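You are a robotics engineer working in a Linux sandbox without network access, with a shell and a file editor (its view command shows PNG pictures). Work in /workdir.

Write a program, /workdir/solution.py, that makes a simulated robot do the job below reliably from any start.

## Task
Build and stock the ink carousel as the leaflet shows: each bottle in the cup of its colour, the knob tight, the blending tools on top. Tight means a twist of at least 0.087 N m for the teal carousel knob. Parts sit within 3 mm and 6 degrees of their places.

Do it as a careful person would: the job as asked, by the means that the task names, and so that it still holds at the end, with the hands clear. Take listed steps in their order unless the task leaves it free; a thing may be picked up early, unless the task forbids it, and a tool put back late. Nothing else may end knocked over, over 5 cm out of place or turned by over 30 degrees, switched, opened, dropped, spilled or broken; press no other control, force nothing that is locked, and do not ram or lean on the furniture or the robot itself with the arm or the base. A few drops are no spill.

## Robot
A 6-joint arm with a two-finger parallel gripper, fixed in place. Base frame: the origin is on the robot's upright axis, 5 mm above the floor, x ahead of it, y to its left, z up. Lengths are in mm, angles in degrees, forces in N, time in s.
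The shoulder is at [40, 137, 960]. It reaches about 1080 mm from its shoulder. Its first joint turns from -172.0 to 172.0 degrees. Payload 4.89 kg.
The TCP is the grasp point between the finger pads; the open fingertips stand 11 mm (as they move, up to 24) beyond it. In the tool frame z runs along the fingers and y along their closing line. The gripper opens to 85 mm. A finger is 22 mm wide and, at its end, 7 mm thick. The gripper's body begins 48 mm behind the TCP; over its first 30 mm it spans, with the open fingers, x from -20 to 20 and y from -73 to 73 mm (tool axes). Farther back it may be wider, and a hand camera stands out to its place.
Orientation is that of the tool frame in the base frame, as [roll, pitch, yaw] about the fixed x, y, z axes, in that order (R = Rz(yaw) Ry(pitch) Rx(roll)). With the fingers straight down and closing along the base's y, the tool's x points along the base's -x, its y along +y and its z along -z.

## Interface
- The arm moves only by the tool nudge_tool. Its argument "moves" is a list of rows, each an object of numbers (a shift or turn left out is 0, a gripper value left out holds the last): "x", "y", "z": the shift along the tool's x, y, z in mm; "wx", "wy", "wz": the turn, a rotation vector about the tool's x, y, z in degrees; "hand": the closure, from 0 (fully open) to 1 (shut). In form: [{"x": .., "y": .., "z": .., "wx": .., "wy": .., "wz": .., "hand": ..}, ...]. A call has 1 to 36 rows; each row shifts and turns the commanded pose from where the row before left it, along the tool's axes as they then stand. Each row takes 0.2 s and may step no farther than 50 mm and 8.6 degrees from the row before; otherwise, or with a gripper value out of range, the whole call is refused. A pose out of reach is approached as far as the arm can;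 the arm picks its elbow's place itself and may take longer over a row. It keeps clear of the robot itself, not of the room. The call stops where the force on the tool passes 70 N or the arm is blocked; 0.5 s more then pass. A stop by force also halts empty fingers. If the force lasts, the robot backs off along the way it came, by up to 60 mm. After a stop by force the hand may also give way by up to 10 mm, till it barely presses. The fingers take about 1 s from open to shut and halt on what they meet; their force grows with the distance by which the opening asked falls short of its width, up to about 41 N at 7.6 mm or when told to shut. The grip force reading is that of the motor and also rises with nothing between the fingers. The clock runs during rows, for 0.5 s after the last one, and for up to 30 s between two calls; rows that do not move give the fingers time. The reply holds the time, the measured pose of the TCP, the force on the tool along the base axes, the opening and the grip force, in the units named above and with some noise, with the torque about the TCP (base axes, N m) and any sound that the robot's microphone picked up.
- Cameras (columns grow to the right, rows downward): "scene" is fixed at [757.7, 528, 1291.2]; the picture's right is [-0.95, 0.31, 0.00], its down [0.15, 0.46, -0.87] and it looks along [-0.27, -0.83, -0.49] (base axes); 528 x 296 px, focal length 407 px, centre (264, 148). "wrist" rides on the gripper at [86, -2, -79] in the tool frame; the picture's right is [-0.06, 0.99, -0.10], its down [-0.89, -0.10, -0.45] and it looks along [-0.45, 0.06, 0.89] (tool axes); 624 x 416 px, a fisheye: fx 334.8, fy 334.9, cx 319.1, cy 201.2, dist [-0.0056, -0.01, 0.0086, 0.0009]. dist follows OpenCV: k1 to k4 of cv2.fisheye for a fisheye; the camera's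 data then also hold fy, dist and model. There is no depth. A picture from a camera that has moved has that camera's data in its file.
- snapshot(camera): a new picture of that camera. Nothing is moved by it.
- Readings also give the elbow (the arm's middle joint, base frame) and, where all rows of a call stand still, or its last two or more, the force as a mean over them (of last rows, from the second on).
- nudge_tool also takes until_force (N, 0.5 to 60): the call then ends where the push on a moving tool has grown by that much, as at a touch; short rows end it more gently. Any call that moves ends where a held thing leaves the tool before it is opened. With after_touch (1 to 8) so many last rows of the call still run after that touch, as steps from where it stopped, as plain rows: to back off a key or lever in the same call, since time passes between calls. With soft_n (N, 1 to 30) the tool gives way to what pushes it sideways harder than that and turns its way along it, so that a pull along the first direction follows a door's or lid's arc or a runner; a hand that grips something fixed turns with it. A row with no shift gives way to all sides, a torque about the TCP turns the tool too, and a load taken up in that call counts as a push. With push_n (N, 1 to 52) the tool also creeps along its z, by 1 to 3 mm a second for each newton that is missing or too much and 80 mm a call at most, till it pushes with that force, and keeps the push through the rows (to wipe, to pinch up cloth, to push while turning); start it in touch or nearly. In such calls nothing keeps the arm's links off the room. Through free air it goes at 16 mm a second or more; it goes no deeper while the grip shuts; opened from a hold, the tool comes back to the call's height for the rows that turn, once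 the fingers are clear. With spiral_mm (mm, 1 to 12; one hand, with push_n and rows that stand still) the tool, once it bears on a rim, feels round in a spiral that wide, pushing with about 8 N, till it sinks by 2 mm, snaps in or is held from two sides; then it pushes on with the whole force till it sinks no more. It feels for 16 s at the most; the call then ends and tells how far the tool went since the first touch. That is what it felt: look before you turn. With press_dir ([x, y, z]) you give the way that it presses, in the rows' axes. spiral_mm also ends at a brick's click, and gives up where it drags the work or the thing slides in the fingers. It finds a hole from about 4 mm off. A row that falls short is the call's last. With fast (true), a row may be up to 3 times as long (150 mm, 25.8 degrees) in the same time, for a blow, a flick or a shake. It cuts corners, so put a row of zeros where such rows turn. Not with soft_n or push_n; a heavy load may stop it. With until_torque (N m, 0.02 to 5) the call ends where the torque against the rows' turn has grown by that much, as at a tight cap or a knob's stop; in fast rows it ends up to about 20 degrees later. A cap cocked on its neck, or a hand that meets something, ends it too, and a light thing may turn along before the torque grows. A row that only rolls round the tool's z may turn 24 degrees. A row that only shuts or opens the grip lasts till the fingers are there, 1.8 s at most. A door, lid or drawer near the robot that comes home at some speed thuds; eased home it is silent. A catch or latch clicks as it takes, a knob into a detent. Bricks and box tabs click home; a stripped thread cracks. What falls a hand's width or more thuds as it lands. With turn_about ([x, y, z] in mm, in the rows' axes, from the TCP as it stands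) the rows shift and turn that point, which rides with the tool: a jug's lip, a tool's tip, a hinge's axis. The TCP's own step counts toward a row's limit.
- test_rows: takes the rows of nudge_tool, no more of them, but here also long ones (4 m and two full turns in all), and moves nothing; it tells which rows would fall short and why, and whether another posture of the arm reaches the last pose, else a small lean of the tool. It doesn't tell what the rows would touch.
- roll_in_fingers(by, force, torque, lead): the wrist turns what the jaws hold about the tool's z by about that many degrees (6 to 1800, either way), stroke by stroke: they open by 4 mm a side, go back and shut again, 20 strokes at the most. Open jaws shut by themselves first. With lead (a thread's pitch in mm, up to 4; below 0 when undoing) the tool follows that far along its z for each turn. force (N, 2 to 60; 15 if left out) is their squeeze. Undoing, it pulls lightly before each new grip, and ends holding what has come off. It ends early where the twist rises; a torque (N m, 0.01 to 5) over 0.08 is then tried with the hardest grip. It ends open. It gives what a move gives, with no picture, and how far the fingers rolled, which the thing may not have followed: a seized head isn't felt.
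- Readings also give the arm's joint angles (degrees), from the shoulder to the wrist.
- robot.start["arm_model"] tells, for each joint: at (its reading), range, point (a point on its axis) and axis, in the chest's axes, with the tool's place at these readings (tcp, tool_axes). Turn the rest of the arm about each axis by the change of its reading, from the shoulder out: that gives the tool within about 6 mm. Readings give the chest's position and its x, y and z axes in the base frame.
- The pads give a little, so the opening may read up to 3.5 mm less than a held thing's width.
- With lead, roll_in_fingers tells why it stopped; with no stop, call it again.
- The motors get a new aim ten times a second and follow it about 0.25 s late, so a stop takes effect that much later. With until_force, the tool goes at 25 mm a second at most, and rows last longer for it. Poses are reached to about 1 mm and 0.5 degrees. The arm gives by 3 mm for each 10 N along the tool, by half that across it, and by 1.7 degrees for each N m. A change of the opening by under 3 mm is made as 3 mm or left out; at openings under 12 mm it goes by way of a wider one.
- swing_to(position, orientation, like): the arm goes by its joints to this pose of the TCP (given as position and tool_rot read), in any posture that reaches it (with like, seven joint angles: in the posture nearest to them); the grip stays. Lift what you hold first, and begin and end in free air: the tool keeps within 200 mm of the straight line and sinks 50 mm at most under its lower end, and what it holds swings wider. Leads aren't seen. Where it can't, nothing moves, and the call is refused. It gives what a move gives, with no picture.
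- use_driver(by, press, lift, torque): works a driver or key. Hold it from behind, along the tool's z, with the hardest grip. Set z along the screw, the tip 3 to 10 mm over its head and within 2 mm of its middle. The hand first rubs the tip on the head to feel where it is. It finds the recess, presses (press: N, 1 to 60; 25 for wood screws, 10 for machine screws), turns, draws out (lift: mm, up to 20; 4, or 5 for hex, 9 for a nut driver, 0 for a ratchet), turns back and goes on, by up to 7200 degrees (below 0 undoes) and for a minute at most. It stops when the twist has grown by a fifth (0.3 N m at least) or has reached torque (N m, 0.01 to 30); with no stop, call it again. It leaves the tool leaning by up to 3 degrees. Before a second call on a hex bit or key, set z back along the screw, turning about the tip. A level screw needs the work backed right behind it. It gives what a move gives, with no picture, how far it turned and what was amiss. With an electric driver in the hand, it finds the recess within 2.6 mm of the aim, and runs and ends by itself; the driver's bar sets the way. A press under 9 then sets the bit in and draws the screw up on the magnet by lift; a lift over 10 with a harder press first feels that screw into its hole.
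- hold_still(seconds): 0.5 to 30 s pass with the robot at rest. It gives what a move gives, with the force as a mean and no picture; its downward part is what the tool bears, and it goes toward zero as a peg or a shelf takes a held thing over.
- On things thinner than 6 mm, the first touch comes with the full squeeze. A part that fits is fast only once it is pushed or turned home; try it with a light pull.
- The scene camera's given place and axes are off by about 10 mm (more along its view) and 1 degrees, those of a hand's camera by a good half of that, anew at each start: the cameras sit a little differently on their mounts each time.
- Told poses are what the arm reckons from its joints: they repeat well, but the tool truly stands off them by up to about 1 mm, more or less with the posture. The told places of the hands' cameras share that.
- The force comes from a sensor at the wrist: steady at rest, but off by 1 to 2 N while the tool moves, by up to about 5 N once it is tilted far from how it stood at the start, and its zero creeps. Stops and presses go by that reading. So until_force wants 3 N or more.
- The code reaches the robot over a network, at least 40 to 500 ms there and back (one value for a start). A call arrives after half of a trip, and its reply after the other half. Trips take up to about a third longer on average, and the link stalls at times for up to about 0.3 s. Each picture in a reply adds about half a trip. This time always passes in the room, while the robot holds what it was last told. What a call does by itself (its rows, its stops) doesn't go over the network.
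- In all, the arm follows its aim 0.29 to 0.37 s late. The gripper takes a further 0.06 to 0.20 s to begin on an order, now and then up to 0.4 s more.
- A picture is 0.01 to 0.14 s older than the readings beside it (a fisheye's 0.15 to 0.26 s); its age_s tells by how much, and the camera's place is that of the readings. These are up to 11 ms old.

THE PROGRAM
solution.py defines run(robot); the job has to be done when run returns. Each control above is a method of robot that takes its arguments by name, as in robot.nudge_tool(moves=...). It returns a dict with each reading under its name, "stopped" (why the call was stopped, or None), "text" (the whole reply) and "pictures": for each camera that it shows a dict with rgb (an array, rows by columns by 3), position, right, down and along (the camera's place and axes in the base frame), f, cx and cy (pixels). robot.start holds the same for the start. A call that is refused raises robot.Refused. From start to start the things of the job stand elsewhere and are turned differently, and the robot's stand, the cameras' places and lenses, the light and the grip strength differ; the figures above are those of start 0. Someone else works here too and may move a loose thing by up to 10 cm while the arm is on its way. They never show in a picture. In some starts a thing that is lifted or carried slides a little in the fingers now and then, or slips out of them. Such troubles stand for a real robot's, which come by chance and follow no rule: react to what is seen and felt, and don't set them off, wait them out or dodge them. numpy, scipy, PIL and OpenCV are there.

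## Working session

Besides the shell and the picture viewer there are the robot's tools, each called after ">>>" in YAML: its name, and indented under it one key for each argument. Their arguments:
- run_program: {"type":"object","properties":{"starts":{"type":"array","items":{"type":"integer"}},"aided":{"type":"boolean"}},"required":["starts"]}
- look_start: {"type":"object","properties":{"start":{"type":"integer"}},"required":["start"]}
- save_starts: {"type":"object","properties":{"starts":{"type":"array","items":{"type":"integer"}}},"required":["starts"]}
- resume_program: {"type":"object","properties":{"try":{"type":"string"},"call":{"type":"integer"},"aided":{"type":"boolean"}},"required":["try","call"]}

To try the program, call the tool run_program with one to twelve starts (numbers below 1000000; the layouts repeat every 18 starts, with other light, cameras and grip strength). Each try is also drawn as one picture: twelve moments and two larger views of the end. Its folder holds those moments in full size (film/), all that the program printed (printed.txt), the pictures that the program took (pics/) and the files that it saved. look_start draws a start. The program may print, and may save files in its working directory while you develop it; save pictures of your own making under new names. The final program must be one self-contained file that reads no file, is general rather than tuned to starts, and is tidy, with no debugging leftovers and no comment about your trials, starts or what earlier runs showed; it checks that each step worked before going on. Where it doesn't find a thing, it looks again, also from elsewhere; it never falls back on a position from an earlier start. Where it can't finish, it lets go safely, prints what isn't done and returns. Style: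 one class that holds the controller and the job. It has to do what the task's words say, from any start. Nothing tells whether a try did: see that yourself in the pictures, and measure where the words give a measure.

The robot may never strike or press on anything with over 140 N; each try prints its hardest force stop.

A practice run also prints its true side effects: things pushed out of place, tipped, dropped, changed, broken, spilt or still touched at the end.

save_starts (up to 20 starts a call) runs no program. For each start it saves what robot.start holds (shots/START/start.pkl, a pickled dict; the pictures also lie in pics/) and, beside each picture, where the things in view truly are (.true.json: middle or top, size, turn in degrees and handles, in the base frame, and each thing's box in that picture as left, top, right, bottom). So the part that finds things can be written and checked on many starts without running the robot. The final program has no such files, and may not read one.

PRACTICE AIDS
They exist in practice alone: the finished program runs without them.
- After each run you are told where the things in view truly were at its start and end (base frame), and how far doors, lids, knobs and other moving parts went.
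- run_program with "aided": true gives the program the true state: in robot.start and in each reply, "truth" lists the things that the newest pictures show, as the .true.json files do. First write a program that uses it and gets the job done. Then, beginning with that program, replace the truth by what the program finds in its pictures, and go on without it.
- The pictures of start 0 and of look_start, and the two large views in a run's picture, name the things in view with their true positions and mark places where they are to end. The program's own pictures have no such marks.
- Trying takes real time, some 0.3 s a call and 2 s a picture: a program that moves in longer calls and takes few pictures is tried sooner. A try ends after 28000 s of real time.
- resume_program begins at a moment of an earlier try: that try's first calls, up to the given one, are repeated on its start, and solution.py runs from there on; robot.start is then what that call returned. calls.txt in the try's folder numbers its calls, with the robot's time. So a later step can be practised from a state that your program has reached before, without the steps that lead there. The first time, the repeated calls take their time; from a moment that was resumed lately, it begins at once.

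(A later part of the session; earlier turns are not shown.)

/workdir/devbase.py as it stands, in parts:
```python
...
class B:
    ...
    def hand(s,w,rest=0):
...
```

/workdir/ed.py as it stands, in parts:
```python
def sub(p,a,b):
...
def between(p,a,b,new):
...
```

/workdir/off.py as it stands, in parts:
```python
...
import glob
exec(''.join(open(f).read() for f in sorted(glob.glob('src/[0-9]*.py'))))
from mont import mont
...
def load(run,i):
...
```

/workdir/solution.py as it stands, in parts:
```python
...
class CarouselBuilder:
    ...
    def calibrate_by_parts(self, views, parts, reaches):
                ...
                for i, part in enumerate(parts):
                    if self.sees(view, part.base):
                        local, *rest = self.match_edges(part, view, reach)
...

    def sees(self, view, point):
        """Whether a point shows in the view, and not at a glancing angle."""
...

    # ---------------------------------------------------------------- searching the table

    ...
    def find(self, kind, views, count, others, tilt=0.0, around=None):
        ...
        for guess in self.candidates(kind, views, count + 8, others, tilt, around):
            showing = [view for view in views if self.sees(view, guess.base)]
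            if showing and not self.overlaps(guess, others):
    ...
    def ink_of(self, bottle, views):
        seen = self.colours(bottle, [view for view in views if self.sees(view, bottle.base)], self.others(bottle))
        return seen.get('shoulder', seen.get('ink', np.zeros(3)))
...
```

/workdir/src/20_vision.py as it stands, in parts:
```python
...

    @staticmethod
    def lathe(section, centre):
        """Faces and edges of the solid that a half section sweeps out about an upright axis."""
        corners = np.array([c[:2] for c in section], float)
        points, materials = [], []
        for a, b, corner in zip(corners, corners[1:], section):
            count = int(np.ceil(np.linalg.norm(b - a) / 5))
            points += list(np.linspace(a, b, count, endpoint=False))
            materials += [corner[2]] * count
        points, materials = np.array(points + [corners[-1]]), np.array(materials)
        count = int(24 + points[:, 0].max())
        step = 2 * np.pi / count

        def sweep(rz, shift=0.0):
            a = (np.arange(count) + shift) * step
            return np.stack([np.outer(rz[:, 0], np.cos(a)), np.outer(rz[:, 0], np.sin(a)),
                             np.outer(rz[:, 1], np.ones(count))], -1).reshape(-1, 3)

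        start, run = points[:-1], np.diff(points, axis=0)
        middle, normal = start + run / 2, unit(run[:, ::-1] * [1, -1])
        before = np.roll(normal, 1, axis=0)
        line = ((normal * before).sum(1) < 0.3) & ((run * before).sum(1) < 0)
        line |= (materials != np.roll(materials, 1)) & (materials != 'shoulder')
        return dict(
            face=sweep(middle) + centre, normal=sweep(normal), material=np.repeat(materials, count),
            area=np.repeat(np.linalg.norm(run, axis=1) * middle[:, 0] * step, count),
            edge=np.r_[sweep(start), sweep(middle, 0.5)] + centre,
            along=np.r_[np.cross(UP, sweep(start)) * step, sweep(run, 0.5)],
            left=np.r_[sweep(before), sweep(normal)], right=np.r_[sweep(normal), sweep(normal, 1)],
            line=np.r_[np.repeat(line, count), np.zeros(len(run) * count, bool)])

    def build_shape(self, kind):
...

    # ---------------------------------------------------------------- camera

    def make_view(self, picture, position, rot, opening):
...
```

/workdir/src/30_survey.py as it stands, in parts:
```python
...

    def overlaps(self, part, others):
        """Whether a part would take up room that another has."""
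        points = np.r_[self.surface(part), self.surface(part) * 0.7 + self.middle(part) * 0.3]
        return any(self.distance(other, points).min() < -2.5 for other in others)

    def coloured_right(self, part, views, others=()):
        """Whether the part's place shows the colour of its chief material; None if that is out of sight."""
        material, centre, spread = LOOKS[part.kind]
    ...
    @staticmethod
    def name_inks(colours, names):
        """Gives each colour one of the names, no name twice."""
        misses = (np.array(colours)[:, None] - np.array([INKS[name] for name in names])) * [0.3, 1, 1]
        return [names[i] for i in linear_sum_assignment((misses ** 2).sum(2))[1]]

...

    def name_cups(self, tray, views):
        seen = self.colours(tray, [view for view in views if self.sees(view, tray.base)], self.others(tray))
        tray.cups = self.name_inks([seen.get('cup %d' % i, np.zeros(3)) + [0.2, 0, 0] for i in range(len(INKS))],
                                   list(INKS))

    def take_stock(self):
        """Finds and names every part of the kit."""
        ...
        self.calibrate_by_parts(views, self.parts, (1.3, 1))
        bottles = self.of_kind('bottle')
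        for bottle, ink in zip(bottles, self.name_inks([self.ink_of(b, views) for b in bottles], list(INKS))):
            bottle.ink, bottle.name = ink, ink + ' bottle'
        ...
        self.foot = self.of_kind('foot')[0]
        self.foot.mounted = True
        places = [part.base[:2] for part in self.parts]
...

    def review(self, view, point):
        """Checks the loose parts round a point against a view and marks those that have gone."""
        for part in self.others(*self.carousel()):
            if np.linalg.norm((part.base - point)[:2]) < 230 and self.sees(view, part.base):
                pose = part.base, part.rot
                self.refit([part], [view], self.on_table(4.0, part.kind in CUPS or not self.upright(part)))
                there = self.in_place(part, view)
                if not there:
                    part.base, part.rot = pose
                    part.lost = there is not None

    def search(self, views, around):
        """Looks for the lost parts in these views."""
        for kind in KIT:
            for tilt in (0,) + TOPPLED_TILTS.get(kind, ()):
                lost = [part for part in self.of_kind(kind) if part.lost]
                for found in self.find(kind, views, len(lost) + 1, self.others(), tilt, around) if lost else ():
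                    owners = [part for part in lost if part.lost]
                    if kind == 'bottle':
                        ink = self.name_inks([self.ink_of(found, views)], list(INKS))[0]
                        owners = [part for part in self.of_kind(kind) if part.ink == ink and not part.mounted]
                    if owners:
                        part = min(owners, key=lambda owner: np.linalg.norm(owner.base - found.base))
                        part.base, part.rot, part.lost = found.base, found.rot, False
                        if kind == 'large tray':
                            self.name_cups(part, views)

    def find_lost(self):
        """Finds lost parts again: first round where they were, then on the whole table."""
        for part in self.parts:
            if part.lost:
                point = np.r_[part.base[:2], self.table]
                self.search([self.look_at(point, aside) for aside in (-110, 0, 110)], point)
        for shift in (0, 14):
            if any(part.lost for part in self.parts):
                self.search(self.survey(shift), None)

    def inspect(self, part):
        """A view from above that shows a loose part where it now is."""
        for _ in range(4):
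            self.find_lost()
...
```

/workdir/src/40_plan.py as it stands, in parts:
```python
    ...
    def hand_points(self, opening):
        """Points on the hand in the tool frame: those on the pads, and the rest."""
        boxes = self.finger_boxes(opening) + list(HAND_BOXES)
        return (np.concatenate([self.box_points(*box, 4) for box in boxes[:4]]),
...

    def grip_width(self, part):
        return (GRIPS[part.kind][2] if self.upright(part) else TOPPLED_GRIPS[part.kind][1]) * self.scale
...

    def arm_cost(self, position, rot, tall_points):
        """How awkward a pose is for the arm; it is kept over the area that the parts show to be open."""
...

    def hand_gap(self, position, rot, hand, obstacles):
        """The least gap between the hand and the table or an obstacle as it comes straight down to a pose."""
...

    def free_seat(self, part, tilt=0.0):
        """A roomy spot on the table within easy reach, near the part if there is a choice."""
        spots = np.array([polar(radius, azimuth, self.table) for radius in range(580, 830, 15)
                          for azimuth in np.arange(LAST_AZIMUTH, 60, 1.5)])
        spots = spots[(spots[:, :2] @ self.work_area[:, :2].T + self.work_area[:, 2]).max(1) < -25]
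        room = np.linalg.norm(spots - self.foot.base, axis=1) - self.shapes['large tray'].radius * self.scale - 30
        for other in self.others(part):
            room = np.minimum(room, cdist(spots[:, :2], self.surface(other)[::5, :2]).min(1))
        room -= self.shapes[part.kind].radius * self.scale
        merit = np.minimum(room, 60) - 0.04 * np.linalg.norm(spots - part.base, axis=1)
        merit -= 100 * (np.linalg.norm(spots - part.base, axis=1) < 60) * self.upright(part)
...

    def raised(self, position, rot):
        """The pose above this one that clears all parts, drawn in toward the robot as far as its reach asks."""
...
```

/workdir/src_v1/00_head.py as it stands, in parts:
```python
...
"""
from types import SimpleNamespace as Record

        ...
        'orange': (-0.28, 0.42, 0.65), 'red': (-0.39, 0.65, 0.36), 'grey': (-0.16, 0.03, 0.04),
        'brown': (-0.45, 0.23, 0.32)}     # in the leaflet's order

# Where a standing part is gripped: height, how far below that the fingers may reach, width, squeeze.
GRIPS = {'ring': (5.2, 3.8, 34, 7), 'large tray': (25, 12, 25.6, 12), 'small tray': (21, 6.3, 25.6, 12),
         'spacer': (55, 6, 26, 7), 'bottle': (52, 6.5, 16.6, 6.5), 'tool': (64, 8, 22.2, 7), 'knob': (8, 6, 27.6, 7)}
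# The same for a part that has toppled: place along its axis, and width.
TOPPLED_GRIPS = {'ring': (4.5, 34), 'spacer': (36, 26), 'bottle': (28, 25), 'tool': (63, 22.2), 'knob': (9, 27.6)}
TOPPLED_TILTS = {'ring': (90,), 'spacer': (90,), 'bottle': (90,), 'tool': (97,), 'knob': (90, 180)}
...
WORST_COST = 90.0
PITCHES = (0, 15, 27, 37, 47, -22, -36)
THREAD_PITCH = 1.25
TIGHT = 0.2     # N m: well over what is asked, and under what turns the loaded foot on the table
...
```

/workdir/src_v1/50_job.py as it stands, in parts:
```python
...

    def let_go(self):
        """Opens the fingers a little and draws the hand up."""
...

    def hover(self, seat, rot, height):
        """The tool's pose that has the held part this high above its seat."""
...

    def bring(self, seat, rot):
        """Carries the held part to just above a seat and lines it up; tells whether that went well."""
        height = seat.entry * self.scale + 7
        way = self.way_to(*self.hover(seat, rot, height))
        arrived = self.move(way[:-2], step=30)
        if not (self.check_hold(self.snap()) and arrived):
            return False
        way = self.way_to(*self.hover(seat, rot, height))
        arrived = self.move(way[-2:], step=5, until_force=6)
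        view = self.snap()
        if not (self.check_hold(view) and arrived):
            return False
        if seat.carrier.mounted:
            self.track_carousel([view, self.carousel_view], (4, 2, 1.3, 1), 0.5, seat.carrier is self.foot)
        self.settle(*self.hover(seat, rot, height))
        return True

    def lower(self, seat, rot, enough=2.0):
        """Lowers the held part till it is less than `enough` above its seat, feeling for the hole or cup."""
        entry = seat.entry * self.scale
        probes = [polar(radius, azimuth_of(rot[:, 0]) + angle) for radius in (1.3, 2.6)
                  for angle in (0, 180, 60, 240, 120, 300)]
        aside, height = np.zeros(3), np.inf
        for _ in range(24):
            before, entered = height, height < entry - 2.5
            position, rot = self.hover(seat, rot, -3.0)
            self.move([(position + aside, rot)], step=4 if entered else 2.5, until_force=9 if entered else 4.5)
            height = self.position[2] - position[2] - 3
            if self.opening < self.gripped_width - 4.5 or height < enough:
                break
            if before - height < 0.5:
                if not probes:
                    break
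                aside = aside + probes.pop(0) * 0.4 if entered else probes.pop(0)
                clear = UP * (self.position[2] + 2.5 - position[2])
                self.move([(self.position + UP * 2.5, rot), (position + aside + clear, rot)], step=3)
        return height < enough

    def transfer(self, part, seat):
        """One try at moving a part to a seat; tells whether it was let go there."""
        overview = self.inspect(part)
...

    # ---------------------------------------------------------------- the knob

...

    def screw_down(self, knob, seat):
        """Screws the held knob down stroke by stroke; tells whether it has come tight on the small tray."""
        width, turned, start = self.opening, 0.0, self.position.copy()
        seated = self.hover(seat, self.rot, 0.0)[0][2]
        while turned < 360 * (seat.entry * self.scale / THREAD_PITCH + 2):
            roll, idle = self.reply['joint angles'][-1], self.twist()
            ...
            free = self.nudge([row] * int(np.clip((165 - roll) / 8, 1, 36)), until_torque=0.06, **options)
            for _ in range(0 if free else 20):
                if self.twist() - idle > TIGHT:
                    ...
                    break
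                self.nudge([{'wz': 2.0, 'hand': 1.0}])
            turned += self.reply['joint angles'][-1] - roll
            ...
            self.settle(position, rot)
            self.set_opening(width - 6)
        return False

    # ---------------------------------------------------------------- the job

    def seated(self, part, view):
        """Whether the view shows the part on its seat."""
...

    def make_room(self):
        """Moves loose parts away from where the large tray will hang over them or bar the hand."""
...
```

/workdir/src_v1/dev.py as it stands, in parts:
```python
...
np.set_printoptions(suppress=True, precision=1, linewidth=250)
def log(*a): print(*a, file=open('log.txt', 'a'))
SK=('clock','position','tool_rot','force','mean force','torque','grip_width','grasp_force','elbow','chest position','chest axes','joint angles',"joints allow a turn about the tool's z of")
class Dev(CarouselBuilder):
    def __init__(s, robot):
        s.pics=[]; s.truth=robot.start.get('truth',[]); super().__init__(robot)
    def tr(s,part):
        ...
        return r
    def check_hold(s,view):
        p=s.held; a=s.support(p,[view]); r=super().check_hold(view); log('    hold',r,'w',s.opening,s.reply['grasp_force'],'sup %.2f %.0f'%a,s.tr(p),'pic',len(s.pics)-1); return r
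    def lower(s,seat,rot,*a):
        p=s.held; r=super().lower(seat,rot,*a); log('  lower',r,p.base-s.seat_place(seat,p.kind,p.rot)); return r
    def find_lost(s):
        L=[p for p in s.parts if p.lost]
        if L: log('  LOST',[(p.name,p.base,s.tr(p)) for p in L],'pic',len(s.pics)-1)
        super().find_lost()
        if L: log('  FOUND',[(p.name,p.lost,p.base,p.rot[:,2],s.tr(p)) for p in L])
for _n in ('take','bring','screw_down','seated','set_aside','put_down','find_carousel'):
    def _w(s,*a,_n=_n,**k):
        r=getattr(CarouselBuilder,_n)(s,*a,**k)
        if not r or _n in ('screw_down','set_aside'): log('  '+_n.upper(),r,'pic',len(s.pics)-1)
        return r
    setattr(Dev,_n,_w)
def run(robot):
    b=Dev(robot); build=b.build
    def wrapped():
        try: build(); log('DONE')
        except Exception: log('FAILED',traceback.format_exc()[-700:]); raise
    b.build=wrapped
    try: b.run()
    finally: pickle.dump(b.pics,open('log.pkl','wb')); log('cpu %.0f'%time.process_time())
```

```bash
cd /workdir && python - <<'EOF'
from ed import *
between(S,'    def overlaps(self','    def coloured_right','''    def overlaps(self, part, others):
        """Whether a part on the table would take up room that another has."""
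        points = self.surface(part)
        return any(self.apart(part, other) < 0.9 * self.shapes[other.kind].radius * self.scale
                   or self.distance(other, points).min() < -2.5 for other in others)

''')
sub(V,'''    # ---------------------------------------------------------------- camera
''','''    def apart(self, part, other):
        """The level distance between the middles of two parts."""
        return np.linalg.norm((self.middle(part) - self.middle(other))[:2])

    # ---------------------------------------------------------------- camera
''')
sub(S,'''        misses = (np.array(colours)[:, None] - np.array([INKS[name] for name in names])) * [0.3, 1, 1]
        return [names[i] for i in linear_sum_assignment((misses ** 2).sum(2))[1]]''','''        misses = (np.array(colours)[:, None] - np.array(list(INKS.values()))) * HUE
        return [list(INKS)[i] for i in linear_sum_assignment((misses ** 2).sum(2))[1]]''')
sub(S,'''    def name_inks(colours, names):
        """Gives each colour one of the names, no name twice."""''','''    def name_inks(colours):
        """Gives each colour the name of an ink, no name twice."""''')
sub(H,'''# in the leaflet's order
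''','''# in the leaflet's order
HUE = np.array([0.3, 1.0, 1.0])            # lightness counts for little in telling inks apart
''')
between(S,'    def name_cups','    def take_stock','''    def name_cups(self, tray, views):
        seen = self.colours(tray, [view for view in views if self.sees(view, tray.base)], self.others(tray))
        return self.name_inks([seen.get('cup %d' % i, np.zeros(3)) + [0.2, 0, 0] for i in range(len(INKS))])

''')
between(S,"        bottles = self.of_kind('bottle')\n","        self.foot.mounted","""        bottles, (tray,), (self.foot,) = map(self.of_kind, ('bottle', 'large tray', 'foot'))
        colours = [self.ink_of(bottle, views) for bottle in bottles]
        for bottle, colour, ink in zip(bottles, colours, self.name_inks(colours)):
            bottle.colour, bottle.ink, bottle.name = colour, ink, ink + ' bottle'
        tray.cups = self.name_cups(tray, views)
""")
between(S,'    def review(self',None,'''    def review(self, view, point):
        """Checks the loose parts round a point against a view and marks those that have gone."""
        for part in self.others(*self.carousel()):
            if np.linalg.norm((part.base - point)[:2]) < 230 and self.sees(view, part.base):
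                pose = part.base, part.rot
                self.refit([part], [view], self.on_table(part))
                there = self.in_place(part, view)
                if not there:
                    part.base, part.rot = pose
                    part.lost = there is not None

    def recognise(self, found, views):
        """Takes a find for the lost part that it is most like, if any."""
        lost = [part for part in self.of_kind(found.kind) if part.lost]
        misses = [self.apart(part, found) / 2000 for part in lost]
        if found.kind == 'bottle':
            misses = [np.linalg.norm((part.colour - self.ink_of(found, views)) * HUE) / 0.4 for part in lost]
        if lost and min(misses) < 1:
            part = lost[np.argmin(misses)]
            part.base, part.rot, part.lost = found.base, found.rot, False
            if part.kind == 'large tray':
                self.align_cups(part, views)

    def align_cups(self, tray, views):
        """Turns the large tray's model by whole cups till their colours are where the views show them."""
        seen = self.name_cups(tray, views)
        steps = np.bincount([(seen.index(ink) - i) % len(seen) for i, ink in enumerate(tray.cups)]).argmax()
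        tray.rot = tray.rot @ turn(UP * 360 * steps / len(seen))

    def search(self, views, around):
        """Looks for the lost parts on the table in these views."""
        for kind in KIT:
            lost = sum(part.lost for part in self.of_kind(kind))
            if lost:
                for found in self.find(kind, views, lost + 1, self.others(), (0, *TOPPLED_TILTS.get(kind, ())), around):
                    self.recognise(found, views)

    def find_lost(self):
        """Finds lost parts again: first round where they were, then on the whole table."""
        for part in self.parts:
            if part.lost:
                point = np.r_[self.middle(part)[:2], self.table]
                views = [self.look_at(point, aside) for aside in (-130, 0, 130)]
                self.review(views[1], point)
                self.search(views, point)
        for shift in (0, 14):
            if any(part.lost for part in self.parts):
                self.search(self.survey(shift), None)
        for part in self.parts:
            if part.lost:
                raise RuntimeError('the %s is not to be found' % part.name)

    def inspect(self, part):
        """A view from above that shows a loose part where it now is."""
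        for aside in (0, 0, 60, -60, 120):
            self.find_lost()
            view = self.look_at(self.middle(part), aside)
            self.review(view, part.base)
            if not part.lost:
                self.find_lost()
                return view
        raise RuntimeError('the %s is not to be made out' % part.name)

    def top_tray(self):
        """The carousel's highest tray, or its foot while it has none."""
        return max((part for part in self.carousel() if part.kind in CUPS), key=lambda tray: tray.base[2], default=self.foot)

    def reseat(self):
        """Lines the carousel's parts up with its top tray."""
        self.foot.base = np.r_[self.top_tray().base[:2], self.foot.base[2]]
        for part in sorted(self.carousel(), key=lambda mounted: mounted.base[2])[1:]:
            part.base = self.seat_place(part.seat)

    def track_carousel(self, views, carrier, rise=0.0):
        """Updates the carousel's place from the outlines of the foot or a tray, and of what sits on that."""
        group = [carrier] + [part for part in self.carousel() if part is not self.foot and part.seat.carrier is carrier]
        shift = self.refit(group, views, self.on_table(carrier, rise), (5, 3, 2, 1.3, 1))
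        for part in self.others(*group):
            if part.mounted:
                part.base = part.base + shift

    def find_carousel(self):
        """Looks for the carousel round where it was, after it has been moved or its tray has spun."""
        top, point = self.top_tray(), self.middle(self.foot)
        views = [self.look_at(point, aside) for aside in (-130, 0, 130)]
        for found in self.candidates(placed(top, UP * top.base[2], np.eye(3)), views, 1, (), point):
            top.base, top.rot = found.base, found.rot
            self.reseat()

    def inspect_carousel(self, aside=0.0):
        """Looks at the carousel from above; tells whether it was found."""
        for again in range(3):
            if again:
                self.find_carousel()
            self.carousel_view = view = self.look_at(self.middle(self.foot), aside)
            self.foot.base, top = np.r_[self.foot.base[:2], self.table], self.top_tray()
            self.reseat()
            self.track_carousel([view], top)
            if self.in_place(top, view):
                if top.kind == 'large tray':
                    self.align_cups(top, [view])
                self.reseat()
                self.review(view, self.foot.base)
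                return True
        return False
''')

between(P,'    def grip_width(self','    def arm_cost','''    @staticmethod
    def endwise(part, rot):
        return abs(part.rot[:, 2] @ rot[:, 1]) > 0.7

    def grip_width(self, part, rot):
        if self.endwise(part, rot):
            return self.shapes[part.kind].height * self.scale
        return (GRIPS[part.kind][2] if self.upright(part) else TOPPLED_GRIPS[part.kind][1]) * self.scale

    def grip_position(self, part, rot):
        """Where the TCP goes to grip a part with the tool turned so."""
        (height, depth), axis = np.multiply(GRIPS[part.kind][:2], self.scale), part.rot[:, 2]
        point, slope = part.base + axis * height, axis @ rot
        if not self.upright(part):
            point = self.middle(part) if self.endwise(part, rot) else part.base + axis * TOPPLED_GRIPS[part.kind][0] * self.scale
            depth, slope = min(point[2] - self.table - 2, 10.0), rot[2]
        sine, cosine = abs(slope[[0, 2]])
        from_side = min(11.0, 0.6 * depth / max(sine, 1e-6)) if self.upright(part) or self.endwise(part, rot) else 11.0
        from_tip = (depth - from_side * sine) / cosine
        return point - rot @ [np.sign(slope[0]) * (from_side - 11), 0, self.fingertip(self.grip_width(part, rot)) - from_tip]

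    def grips(self, part, headings):
        """Families of tool orientations for gripping a part; within a family it sits alike in the hand."""
        axis = part.rot[:, 2]
        if not self.lying(part):
            lean = Rotation.align_vectors([axis * np.sign(axis[2])], [UP])[0].as_matrix()
            return [[lean @ pointing(heading, pitch) for heading in headings] for pitch in PITCHES]
        sides = (0, 180) + (90, 270) * bool(self.shapes[part.kind].height * self.scale < FULL_OPENING - 5 and abs(axis[2]) < 0.2)
        return [[pointing(azimuth_of(axis) + side, pitch)] for side in sides for pitch in PITCHES + (54, -54)]

''')
sub(H,'PITCHES = (0, 15, 27, 37, 47, -22, -36)','PITCHES = (0, 15, 27, 37, 46, -22, -36, -45)')
between(P,'    def hand_gap(self','    @staticmethod\n    def make_seat','''    def gap_above(self, points, obstacles):
        """The least gap between obstacles and points that come straight down to their places, and the nearest obstacle."""
        gap, nearest = 40.0, None
        for part in obstacles:
            shape, middle = self.shapes[part.kind], self.middle(part)
            size = np.hypot(shape.radius, shape.height / 2) * self.scale + 12
            near = points[(np.linalg.norm((points - middle)[:, :2], axis=1) < size) & (points[:, 2] < middle[2] + size)]
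            if len(near):
                rises = np.arange(0, max(middle[2] + size - near[:, 2].min(), 1), 7.0)
                least = self.distance(part, near + rises[:, None, None] * UP).min()
                if least < gap:
                    gap, nearest = least, part
        return gap, nearest

    def best_pose(self, options, opening, obstacles, bound, stroke=None):
        """The cheapest of (cost, position, rot) options that is clear and in reach, if it costs less than the bound.

        With a stroke, the hand is to move on that way from the pose.
        """
        pads, rest = self.hand_points(opening)
        shifts = [np.zeros(3)] if stroke is None else np.linspace(0, stroke, 5)
        tall = np.concatenate([self.surface(part)[::4] for part in obstacles])
        tall = tall[tall[:, 2] > self.table + 50]
        options = sorted(((cost + max(self.arm_cost(position + shift, rot, tall) for shift in shifts[::4]), position, rot)
                          for cost, position, rot in options), key=lambda option: option[0])
        clear, refusals = [], 0
        while refusals < 10:
            if clear and (not options or clear[0][0] <= min(options[0][0], bound)):
                cost, position, rot = clear.pop(0)
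                if cost >= bound:
                    break
                if self.reachable(self.way_to(position, rot) + [(position + shifts[-1], rot)]):
                    return Record(cost=cost, position=position, rot=rot)
                refusals += 1
            elif options and options[0][0] < bound:
                cost, position, rot = options.pop(0)
                points = np.r_[pads, rest] @ rot.T + position
                gap, nearest = self.gap_above(np.concatenate([points + shift for shift in shifts]), obstacles)
                if gap <= 2 and not nearest.mounted:
                    self.blockers.append(nearest)
                gap = min(gap, points[len(pads):, 2].min() - self.table)
                if gap > 2:
                    clear = sorted(clear + [(cost + 2.5 * max(10 - gap, 0), position, rot)], key=lambda option: option[0])
            else:
                break
        return None

    def plan_setting(self, part, position, rot, seat, bound=WORST_COST):
        """The best pose for setting a part on a seat after gripping it at this pose."""
        axis = part.rot[:, 2] @ rot
        if self.endwise(part, rot):
            pitch = np.degrees(np.arcsin(-rot[2, 0])) if seat.tilt else np.inf
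        else:
            pitch = min(wrap(np.degrees(np.arctan2(-axis[0], -axis[2])) + np.array([seat.tilt, -seat.tilt])), key=abs)
        cost = 0.2 * abs(pitch) + 3 * (pitch < -5) + 3 * abs(rot[2, 0]) + 12 * self.endwise(part, rot)
        if abs(pitch) > seat.most_pitch or cost >= bound:
            return None
        options, base, relative = [], (part.base - position) @ rot, rot.T @ part.rot
        for heading in HEADINGS + azimuth_of(seat.carrier.rot[:, 0]):
            setting = pointing(heading, pitch)
            place = self.seat_place(seat, part.kind, setting @ relative)
            crosswise = 8 * (1 + setting @ axis @ unit(place * [1, 1, 0])) if seat.tilt else 0.0
            options.append((cost + crosswise, place - setting @ base, setting))
        return self.best_pose(options, self.grip_width(part, rot) + RELEASE_PLAY, self.others(part), bound)

    def plan(self, part, seat):
        """The tool's orientations for taking a part and for setting it on a seat; None if there are none."""
        best, bound, obstacles = None, WORST_COST, self.others(part)
        gap, cover = self.gap_above(self.surface(part) + UP * 6, obstacles)
        self.blockers = [cover] if gap < -1 and not cover.mounted else []
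        for rots in self.grips(part, HEADINGS) if gap > -1 else ():
            setting = self.plan_setting(part, self.grip_position(part, rots[0]), rots[0], seat, bound)
            taking = setting and self.best_pose([(0.0, self.grip_position(part, rot), rot) for rot in rots],
                                                self.grip_width(part, rots[0]) + GRIP_PLAY, obstacles, bound - setting.cost)
            if taking:
                best, bound = (taking.rot, setting.rot), taking.cost + setting.cost
        return best

    def room_at(self, spots, part):
        """The free room round a part at each of these spots on the table."""
        room = np.linalg.norm((spots - self.foot.base)[:, :2], axis=1) - self.shapes['large tray'].radius * self.scale - 30
        for other in self.others(part):
            room = np.minimum(room, cdist(spots[:, :2], self.surface(other)[::5, :2]).min(1))
        return room - self.shapes[part.kind].radius * self.scale

    def plan_push(self, part):
        """A pose and a stroke for the shut fingers that slide a part along the table to more room."""
        best, bound, obstacles = None, WORST_COST, self.others(part)
        points, middle = self.surface(part), self.middle(part)
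        height = min(points[:, 2].max() - self.table - 1, 12.0)
        for direction in np.arange(0, 360, 12):
            along = polar(1, direction)
            way = points + np.linspace(10, PUSH_LENGTH, 7)[:, None, None] * along
            if min(self.distance(other, way).min() for other in obstacles) < -1.5:
                continue
            end = middle + along * PUSH_LENGTH
            cost = (30 - min(self.room_at(end[None], part)[0], 30) + max(np.hypot(*end[:2]) - 850, 0) / 4
                    + max((self.work_area @ np.r_[end[:2], 1]).max(), 0) / 2) / 2
            behind = np.r_[middle[:2], self.table + height] + along * (((points - middle) @ along).min() - 18)
            options = []
            for side, pitch, offset in product((90, -90), (0, 15, 27, 37), (-8, -4, 0, 4, 8)):
                rot = pointing(direction + side, pitch)
                from_tip = (height - 1.5 - (11 - offset) * abs(rot[2, 0])) / abs(rot[2, 2])
                if from_tip > 1:
                    options.append((cost + pitch / 10 + abs(offset) / 2,
                                    behind - rot @ [offset, 0, self.fingertip(0) - from_tip], rot))
            pose = cost < bound and self.best_pose(options, 0.0, obstacles, bound, along * (PUSH_LENGTH + 10))
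            if pose:
                best, bound = (pose.position, pose.rot, along * (PUSH_LENGTH + 10)), pose.cost
        return best

''')
sub(P,'''        """Points on the hand in the tool frame: those on the pads, and the rest."""
        boxes = self.finger_boxes(opening)''','''        """Points on the hand in the tool frame: those on the pads, and the rest."""
        boxes = self.finger_boxes(min(opening, FULL_OPENING))''')
sub(P,'def grips(self, part, headings)','def grips(self, part)')
sub(P,'for heading in headings] for pitch in PITCHES]','for heading in HEADINGS] for pitch in PITCHES]')
sub(P,'self.grips(part, HEADINGS)','self.grips(part)')
sub(H,'THREAD_PITCH =','HEADINGS = np.arange(-180.0, 180.0, 9.0)\nPUSH_LENGTH = 70.0\nTHREAD_PITCH =')
sub(H,'from types','from itertools import product\nfrom types')
sub(H,"TOPPLED_GRIPS = {'ring': (4.5, 34), 'spacer': (36, 26), 'bottle': (28, 25), 'tool': (63, 22.2), 'knob': (9, 27.6)}","TOPPLED_GRIPS = {'ring': (7, 34), 'spacer': (40, 26), 'bottle': (28, 25), 'tool': (62, 22.2), 'knob': (9, 27.6)}")
sub(H,"'spacer': (55, 6, 26, 7)","'spacer': (50, 10, 26, 7)")
sub(H,"'tool': (64, 8, 22.2, 7)","'tool': (64, 12, 22.2, 7)")
between(P,'    def free_seat(self','    def raised','''    def free_seat(self, part, tilt=0.0):
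        """A roomy spot on the table within easy reach, near the part if there is a choice."""
        spots = np.array([polar(radius, azimuth, self.table) for radius in range(565, 760 if tilt else 830, 15)
                          for azimuth in np.arange(LAST_AZIMUTH, 60, 1.5)])
        spots = spots[(spots[:, :2] @ self.work_area[:, :2].T + self.work_area[:, 2]).max(1) < -25]
        away = np.linalg.norm((spots - part.base)[:, :2], axis=1)
        merit = np.minimum(self.room_at(spots, part), 90 if tilt else 60) - 0.04 * away - 100 * (away < 60)
        return self.make_seat(Record(base=spots[merit.argmax()], rot=np.eye(3), mounted=False), (0, 0, 0), 0, tilt)

''')

between(J,'    def let_go(self','    def hover','''    def withdraw(self):
        """Draws the empty hand straight up, clear of all parts."""
        self.move(self.way_to(self.position, self.rot)[:2], step=25)

    def let_go(self):
        self.held = None
        self.set_opening(self.opening + RELEASE_PLAY + 1)
        self.withdraw()

    def approach(self, position, rot):
        """Takes the empty hand to a pose, feeling its way down; tells whether nothing was in the way."""
        way = self.way_to(position, rot)
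        return self.move(way[:-1]) and self.move(way[-1:], step=5, until_force=6)

    def take(self, part, rot, overview):
        """Grips a part and lifts it; tells whether it is in the hand."""
        width, yaw = self.grip_width(part, rot), azimuth_of(part.rot[:, 2])
        self.set_opening(width + GRIP_PLAY)
        grip = self.grip_position(part, rot)
        above = UP * (self.surface(part)[:, 2].max() + 8 - (self.hand_points(width)[0] @ rot[2]).min() - grip[2])
        if not self.approach(grip + above, rot):
            return False
        view = self.snap()
        shift = self.refit([part], [view], self.on_table(part), (6, 4, 2, 1.3))
        if np.linalg.norm(shift) > 5 or self.in_place(part, view) is False:
            return False
        self.refit([part], [view, overview], self.on_table(part, 0.5), (2, 1.3, 1))
        if self.lying(part):
            rot = turn(UP * (azimuth_of(part.rot[:, 2]) - yaw)) @ rot
        grip = self.grip_position(part, rot)
        self.settle(grip + above, rot)
        self.move([(grip, rot)], step=4, until_force=5)
        if self.position[2] - grip[2] > 2.5:
            return False
        self.set_opening(width - GRIPS[part.kind][3])
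        if abs(self.opening - width) > 3.5:
            self.set_opening(width + GRIP_PLAY)
            return False
        part.base = part.base - self.rot[:, 1] * ((self.middle(part) - self.position) @ self.rot[:, 1])
        self.hold(part)
        self.gripped_width = self.opening
        self.move([(self.position + UP * 25, rot)], step=8)
        return self.check_hold(self.snap())

    def holding(self):
        """Whether the fingers still have the part between them; one that has slipped out counts as lost."""
        if self.held is not None and self.opening < self.gripped_width - 4:
            self.held.lost, self.held = True, None
        return self.held is not None

    def check_hold(self, view):
        """Whether the part is still in the hand; follows it if it has slid in the fingers."""
        if self.holding():
            part, across, zero = self.held, self.rot[:, 1], np.zeros(3)
            slides = np.outer(np.arange(-4, 18, 0.5), -UP)
            slid = placed(part, part.base + slides[self.support(part, [view], (), slides)[0].argmax()])
            freedom = np.array([np.r_[2 * UP, zero], np.r_[across / 2, zero], np.r_[np.cross(across, UP), zero],
                                np.r_[zero, 3 * across]])
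            slid = self.fit([slid], [view], freedom, (), (5, 3, 2, 1.3, 1), self.position + self.rot[:, 2] * 15)[0]
            if self.support(slid, [view])[0] > max(self.support(part, [view])[0] + 0.12, LEAST_SUPPORT):
                part.base, part.rot = slid.base, slid.rot
                self.hold(part)
        return self.held is not None

    def push_clear(self, part):
        """Slides a part that can't be gripped to where it has more room; tells whether there was a way to."""
        plan = self.plan_push(part)
        if plan is not None:
            position, rot, stroke = plan
            self.set_opening(0)
            if self.approach(position + UP * 2, rot):
                self.move([(position, rot)], step=1, until_force=4)
                position[2] = max(position[2], self.position[2] + 0.5)
                self.move([(position, rot), (position + stroke, rot)], step=5, until_force=8)
                self.move([(self.position - unit(stroke) * 5 + UP * 3, rot)], step=5)
                part.base, part.lost = part.base + stroke, True
            self.withdraw()
        return plan is not None

''')
between(J,'    def bring(self','    # ---------------------------------------------------------------- the knob','''    def bring(self, seat, rot):
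        """Carries the held part to just above a seat and lines it up; tells whether that went well."""
        height = seat.entry * self.scale + 7
        arrived = self.move(self.way_to(*self.hover(seat, rot, height))[:-2], step=30)
        if not (self.check_hold(self.snap()) and arrived):
            return False
        arrived = self.move(self.way_to(*self.hover(seat, rot, height))[-2:], step=5, until_force=6)
        view = self.snap()
        if not (self.check_hold(view) and arrived):
            return False
        if seat.carrier.mounted:
            self.track_carousel([view, self.carousel_view], seat.carrier, 0.5)
            merit, length = self.support(self.top_tray(), [view], self.others(self.top_tray()))
            if length > 150 and merit < LEAST_SUPPORT:
                return False
        self.settle(*self.hover(seat, rot, height))
        return True

    def lower(self, seat, rot, enough):
        """Lowers the held part till it rests less than `enough` above its seat, feeling for the hole or cup."""
        entry = seat.entry * self.scale
        probes = [polar(radius, azimuth_of(rot[:, 0]) + angle) for radius in (1.3, 2.6)
                  for angle in (0, 180, 60, 240, 120, 300)]
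        aside, height = np.zeros(3), np.inf
        for _ in range(24):
            before, entered, aim = height, height < entry - 2.5, min(height, 0) - 3
            position, rot = self.hover(seat, rot, aim)
            free = self.move([(position + aside, rot)], step=4 if entered else 2.5, until_force=9 if entered else 4.5)
            height = self.position[2] - position[2] + aim
            if not self.holding() or height < -7:
                return False
            if height < enough and (not free or height > aim + 0.7):
                return True
            if before - height < 0.5:
                if not probes or len(probes) % 6 == 0 and not self.check_hold(self.snap()):
                    return False
                aside = aside + probes.pop(0) * 0.4 if entered else probes.pop(0)
                clear = UP * (self.position[2] + 2.5 - position[2])
                self.move([(self.position + UP * 2.5, rot), (position + aside + clear, rot)], step=3)
        return False

    def deliver(self, seat, rot):
        """Sets the held part on a seat and lets go; tells whether it got there."""
        part = self.held
        if not self.bring(seat, rot):
            return False
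        if part.kind == 'knob' and seat.carrier is self.foot:
            done = self.lower(seat, rot, seat.entry * self.scale) and self.screw_down(seat)
        else:
            done = self.lower(seat, rot, 2.5 if seat.carrier.mounted else 6.0)
        if done:
            self.let_go()
            part.rot = self.resting(part.kind, tilt=seat.tilt, yaw=azimuth_of(part.rot[:, 2 if seat.tilt else 0])).rot
            part.base = self.seat_place(seat, part.kind, part.rot)
        return done

    def put_down(self):
        """Frees the hand after a try that failed: what it holds goes back on the table, unless that is stuck."""
        part = self.held
        if self.holding() and self.move(self.way_to(self.position, self.rot)[:2], step=5, until_force=7):
            for tilt in (0, *TOPPLED_TILTS.get(part.kind, ())[:1]):
                seat = self.free_seat(part, tilt)
                setting = self.holding() and self.plan_setting(part, self.position, self.rot, seat)
                if setting:
                    self.deliver(seat, setting.rot)
        if self.holding():
            drop = self.surface(part)[:, 2].min() - self.table + 3
            self.move([(self.position - UP * drop, self.rot)], step=3, until_force=5)
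            self.let_go()
            part.lost = True
        self.withdraw()

    def transfer(self, part, seat):
        """One try at moving a part to a seat; tells whether it got there, or None if the hand has no way to."""
        overview = self.inspect(part)
        plan = self.plan(part, seat)
        if plan is None:
            return None
        if self.take(part, plan[0], overview) and self.deliver(seat, plan[1]):
            return True
        self.put_down()
        return False

    def set_aside(self, part, depth=0):
        """Moves a part to a free spot, upright if that can be done, or else moves what hems it in.

        Tells whether there was anything to try.
        """
        for tilt in (0,) if self.upright(part) else (0, *TOPPLED_TILTS[part.kind][:1]):
            spot = self.free_seat(part, tilt).carrier.base
            self.review(self.look_at(spot), spot)
            self.find_lost()
            if self.transfer(part, self.free_seat(part, tilt)) is not None:
                return True
        blockers = sorted({id(other): other for other in self.blockers}.values(), key=lambda other: self.apart(other, part))
        if not depth and any(self.set_aside(other, 1) for other in blockers[:3]):
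            return True
        return self.push_clear(part)

''')
sub(J,'def screw_down(self, knob, seat)','def screw_down(self, seat)')
sub(J,'range(0 if free else 20)','range(0 if free else 60)')
sub(J,"{'wz': 2.0, 'hand': 1.0}","{'wz': 0.6, 'hand': 1.0}")
sub(J,'''        width, turned, start = self.opening, 0.0, self.position.copy()
''','''        knob, width, turned, start = self.held, self.opening, 0.0, self.position.copy()
''')
sub(J,'''        while turned < 360 * (seat.entry * self.scale / THREAD_PITCH + 2):''','''        while self.holding() and turned < 360 * (seat.entry * self.scale / THREAD_PITCH + 2):''')
sub(J,'''            self.set_opening(width - 6)
''','''            self.set_opening(width - 6)
            self.held = knob
''')
between(J,'    def seated(self','    def make_room','''    def seated(self, part):
        """Whether the part shows on its seat, from above or else from one side."""
        for aside in (0, -90, 90):
            if not self.inspect_carousel(aside):
                break
            shift = self.refit([part], [self.carousel_view], self.on_table(part))
            there = np.linalg.norm(shift) < 3.5 and self.in_place(part, self.carousel_view)
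            self.reseat()
            if there:
                return True
        return False

    def install(self, part, seat):
        """Puts a part on its seat on the carousel and sees that it is there."""
        part.seat = seat
        for _ in range(12):
            done = self.transfer(part, seat)
            if done is None and not self.set_aside(part):
                break
            over_seat = np.linalg.norm((part.base - self.seat_place(seat))[:2]) < 6
            if done or part.lost and over_seat and part.kind != 'knob':
                part.base, part.rot = self.seat_place(seat), turn(UP * azimuth_of(part.rot[:, 0]))
                part.mounted, part.lost = True, False
                if self.seated(part):
                    return
                part.mounted, part.lost = False, True
            if not self.inspect_carousel():
                raise RuntimeError('the carousel is not to be found')
        raise RuntimeError('the %s could not be put in its place' % part.name)

''')
EOF
grep -n "hand_gap\|name_inks\|name_cups" src/*.py | cut -c1-120
```

```text
src/30_survey.py:89:    def name_inks(colours):
src/30_survey.py:98:    def name_cups(self, tray, views):
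src/30_survey.py:100:        return self.name_inks([seen.get('cup %d' % i, np.zeros(3)) + [0.2, 0, 0] for i in range(len
src/30_survey.py:117:        for bottle, colour, ink in zip(bottles, colours, self.name_inks(colours)):
src/30_survey.py:119:        tray.cups = self.name_cups(tray, views)
src/30_survey.py:185:        seen = self.name_cups(tray, views)
```

```bash
cd /workdir && python - <<'EOF'
from ed import *
sub(S,'''        seen = self.colours(bottle, [view for view in views if self.sees(view, bottle.base)], self.others(bottle))''','''        seen = self.colours(bottle, self.showing(bottle, views) or views, self.others(bottle))''')
sub(S,'''        seen = self.colours(tray, [view for view in views if self.sees(view, tray.base)], self.others(tray))''','''        seen = self.colours(tray, self.showing(tray, views) or views, self.others(tray))''')
sub(S,'''showing = [view for view in views if self.sees(view, guess.base)]''','''showing = self.showing(guess, views)''')
sub(S,'''< 230 and self.sees(view, part.base):''','''< 230 and self.showing(part, [view]):''')
sub(V,'''if self.sees(view, part.base):''','''if self.showing(part, [view]):''')
between(V,'    def sees(self','    # ---------------------------------------------------------------- searching','''    def showing(self, part, views):
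        """The views that show a part's place, and not at a glancing angle."""
        return [view for view in views if unit(view.eye - part.base)[2] > 0.55
                and sample(view.free, self.project(view, part.base[None]))[0] > 0.5]

''')
sub(S,'''        steps = np.bincount([(seen.index(ink) - i) % len(seen) for i, ink in enumerate(tray.cups)]).argmax()
        tray.rot = tray.rot @ turn(UP * 360 * steps / len(seen))''','''        votes = np.bincount([(seen.index(ink) - i) % len(seen) for i, ink in enumerate(tray.cups)])
        if votes.max() >= 4:
            tray.rot = tray.rot @ turn(UP * 360 * votes.argmax() / len(seen))''')
between(D,'    def check_hold','    def lower','''    def check_hold(s,view):
        p=s.held; a=s.support(p,[view]); b=p.base; r=super().check_hold(view); log('    hold',r,'w',s.opening,'sup %.2f %.0f'%a,s.tr(p),'pic',len(s.pics)-1,'' if b is p.base else 'NOTE slid %s'%(p.base-b)); return r
    def plan_push(s,part):
        t=time.process_time(); r=super().plan_push(part); log('NOTE push',part.name,s.middle(part),r and (r[0],s.attitude(r[0],r[1]),r[2]),'%.1fs'%(time.process_time()-t)); return r
    def bring(s,seat,rot):
        p=s.held
        if DROP and not hasattr(p,'dropped') and s.rng.random()<DROP.get(p.kind,0):
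            p.dropped=True; rows=s.rows_through(s.way_to(*s.hover(seat,rot,seat.entry*s.scale+7))[:-2],30)
            k=int(s.rng.integers(2,min(len(rows),LATE)+1)); w=s.opening; rows=rows[:k]; rows[max(k-2,0)]['hand']=1-(w+7)/85.2
            s.nudge(rows); s.set_opening(w-7); log('NOTE drop',p.name,p.base,'k',k,'from post %.0f'%s.apart(p,s.foot)); return s.holding()
        p.dropped=True
        return super().bring(seat,rot)
    def install(s,part,seat):
        if part.name.split()[0] in SKIP: return
        try: super().install(part,seat)
        except RuntimeError as e:
            if not DROP: raise
            log('NOTE GAVE UP',e,'pic',len(s.pics)-1)
            gone=[p for p in s.parts if p.lost]
            s.parts=[p for p in s.parts if not p.lost]
            if any(p.kind not in ('bottle','tool') for p in gone+[part]): raise
''')
sub(D,"s.pics=[];","s.rng=np.random.default_rng(int(abs(robot.start['position'][0])*10)); s.pics=[];")
sub(D,"def log(","DROP={}; LATE=16; SKIP=()\n#OPT\ndef log(")
sub(D,"('take','bring','screw_down','seated','set_aside','put_down','find_carousel')","('take','screw_down','seated','set_aside','find_carousel')")
sub(D,"""        super().find_lost()
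        if L: log('  FOUND',[(p.name,p.lost,p.base,p.rot[:,2],s.tr(p)) for p in L])""","""        old=[(p,p.base) for p in s.parts]; t=time.process_time(); super().find_lost()
        if L: log('  FOUND',[(p.name,p.base,p.rot[:,2],s.tr(p)) for p,b in old if np.linalg.norm(b-p.base)>4],'pic',len(s.pics)-1,'%.0fs'%(time.process_time()-t))""")
sub(D,"log('  LOST',[(p.name,p.base,s.tr(p)) for p in L]","log('  LOST',[(p.name,s.tr(p)) for p in L]")
EOF
cat > build.py <<'EOF'
import glob,sys
s=''.join(open(f).read() for f in sorted(glob.glob('src/[0-9]*.py')))
if len(sys.argv)>1: s+=open('src/dev.py').read().replace('#OPT',' '.join(sys.argv[2:]))
compile(s,'solution.py','exec'); open('solution.py','w').write(s); print(s.count('\n'),'lines')
EOF
sed -i 's/v.sees(view,p.base)/v.showing(p,[view])/' t*.py
cat > t11.py <<'EOF'
from off import *
v,view,c=load('018_start21',98); v.reachable=lambda w:True
p=named(v,'spacer')[0]; print(p.base,p.rot[:,2],p.lost)
pl=[q.base[:2] for q in load('018_start21',12)[0].parts]
v.work_area=ConvexHull(pl).equations; v.open_area=ConvexHull(pl+[polar(350,azimuth_of(q)+a)[:2] for q in pl for a in (-40,40)]).equations
for seat in (v.on_post(61),v.free_seat(p),v.free_seat(p,90)):
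    t=time.time(); r=v.plan(p,seat); print(r and [v.attitude(p.base,x) for x in r],time.time()-t,v.gap_above(v.surface(p)+UP*6,v.others(p))[0])
t=time.time(); r=v.plan_push(p); print(r and (r[0],v.attitude(r[0],r[1]),r[2]),time.time()-t)
p.base=p.base+[300,0,0]
for kind,tilt,rad in (('ring',0,86),('knob',0,84),('knob',90,97),('tool',97,102)):
  q=[x for x in v.of_kind(kind) if not x.mounted][0]; old=q.base
  for az in (-70,20,110):
    x=v.resting(kind,v.foot.base+polar(rad*v.scale,az),tilt,az+90); q.base,q.rot=x.base,x.rot
    t=time.time(); g=v.plan(q,v.free_seat(q,tilt)); r=v.plan_push(q); print(kind,az,g and v.attitude(q.base,g[0]),r and (v.attitude(r[0],r[1]),r[2]),'%.1f'%(time.time()-t))
  q.base=old
EOF
OMP_NUM_THREADS=1 python t8.py 019_start3 > /tmp/o8.txt & OMP_NUM_THREADS=1 python t11.py; wait; cat /tmp/o8.txt
```

```text
[ 269.27 -667.18  761.25] [0.71 0.71 0.  ] False
None 0.001394033432006836 -2.8831132353614413
None 0.0011165142059326172 -2.8831132353614413
None 0.0010497570037841797 -2.8831132353614413
(array([ 313.23, -601.35,  774.55]), array([-198.,    0.,    0.]), array([-24.72, -76.08,   0.  ])) 10.742302894592285
ring -70 None None 8.1
ring 20 None None 5.6
ring 110 None None 7.2
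knob -70 None None 10.1
knob 20 None None 7.6
knob 110 None None 11.4
knob -70 None (array([-234.,    0.,    0.]), array([-64.72, -47.02,   0.  ])) 8.2
knob 20 None (array([-162.,    0.,    0.]), array([-24.72,  76.08,   0.  ])) 5.7
knob 110 None (array([-78.,   0., -27.]), array([-78.25, -16.63,   0.  ])) 9.3
tool -70 [-250.    0.  -15.] (array([-234.,    0.,  -15.]), array([-64.72, -47.02,   0.  ])) 8.3
tool 20 [-160.    0.    0.] (array([-162.,    0.,    0.]), array([-24.72,  76.08,   0.  ])) 4.5
tool 110 [-70.   0. -15.] None 8.0
import peak 95 now 95 cpu 0.3
views peak 178 now 178 cpu 0.4
sift peak 238 now 189 cpu 1.5
table peak 314 now 293 cpu 17.3
True
find peak 348 now 283 cpu 35.5
cal peak 354 now 259 cpu 42.5
[ 3.    2.95 -9.4  -0.31  0.18  0.54] 747.1879484822382 0.9625981705623672
```

```bash
cd /workdir && python build.py dev "DROP=dict(bottle=.6,ring=.7,spacer=1,knob=.8,tool=.8)"
```

```text
1541 lines
```

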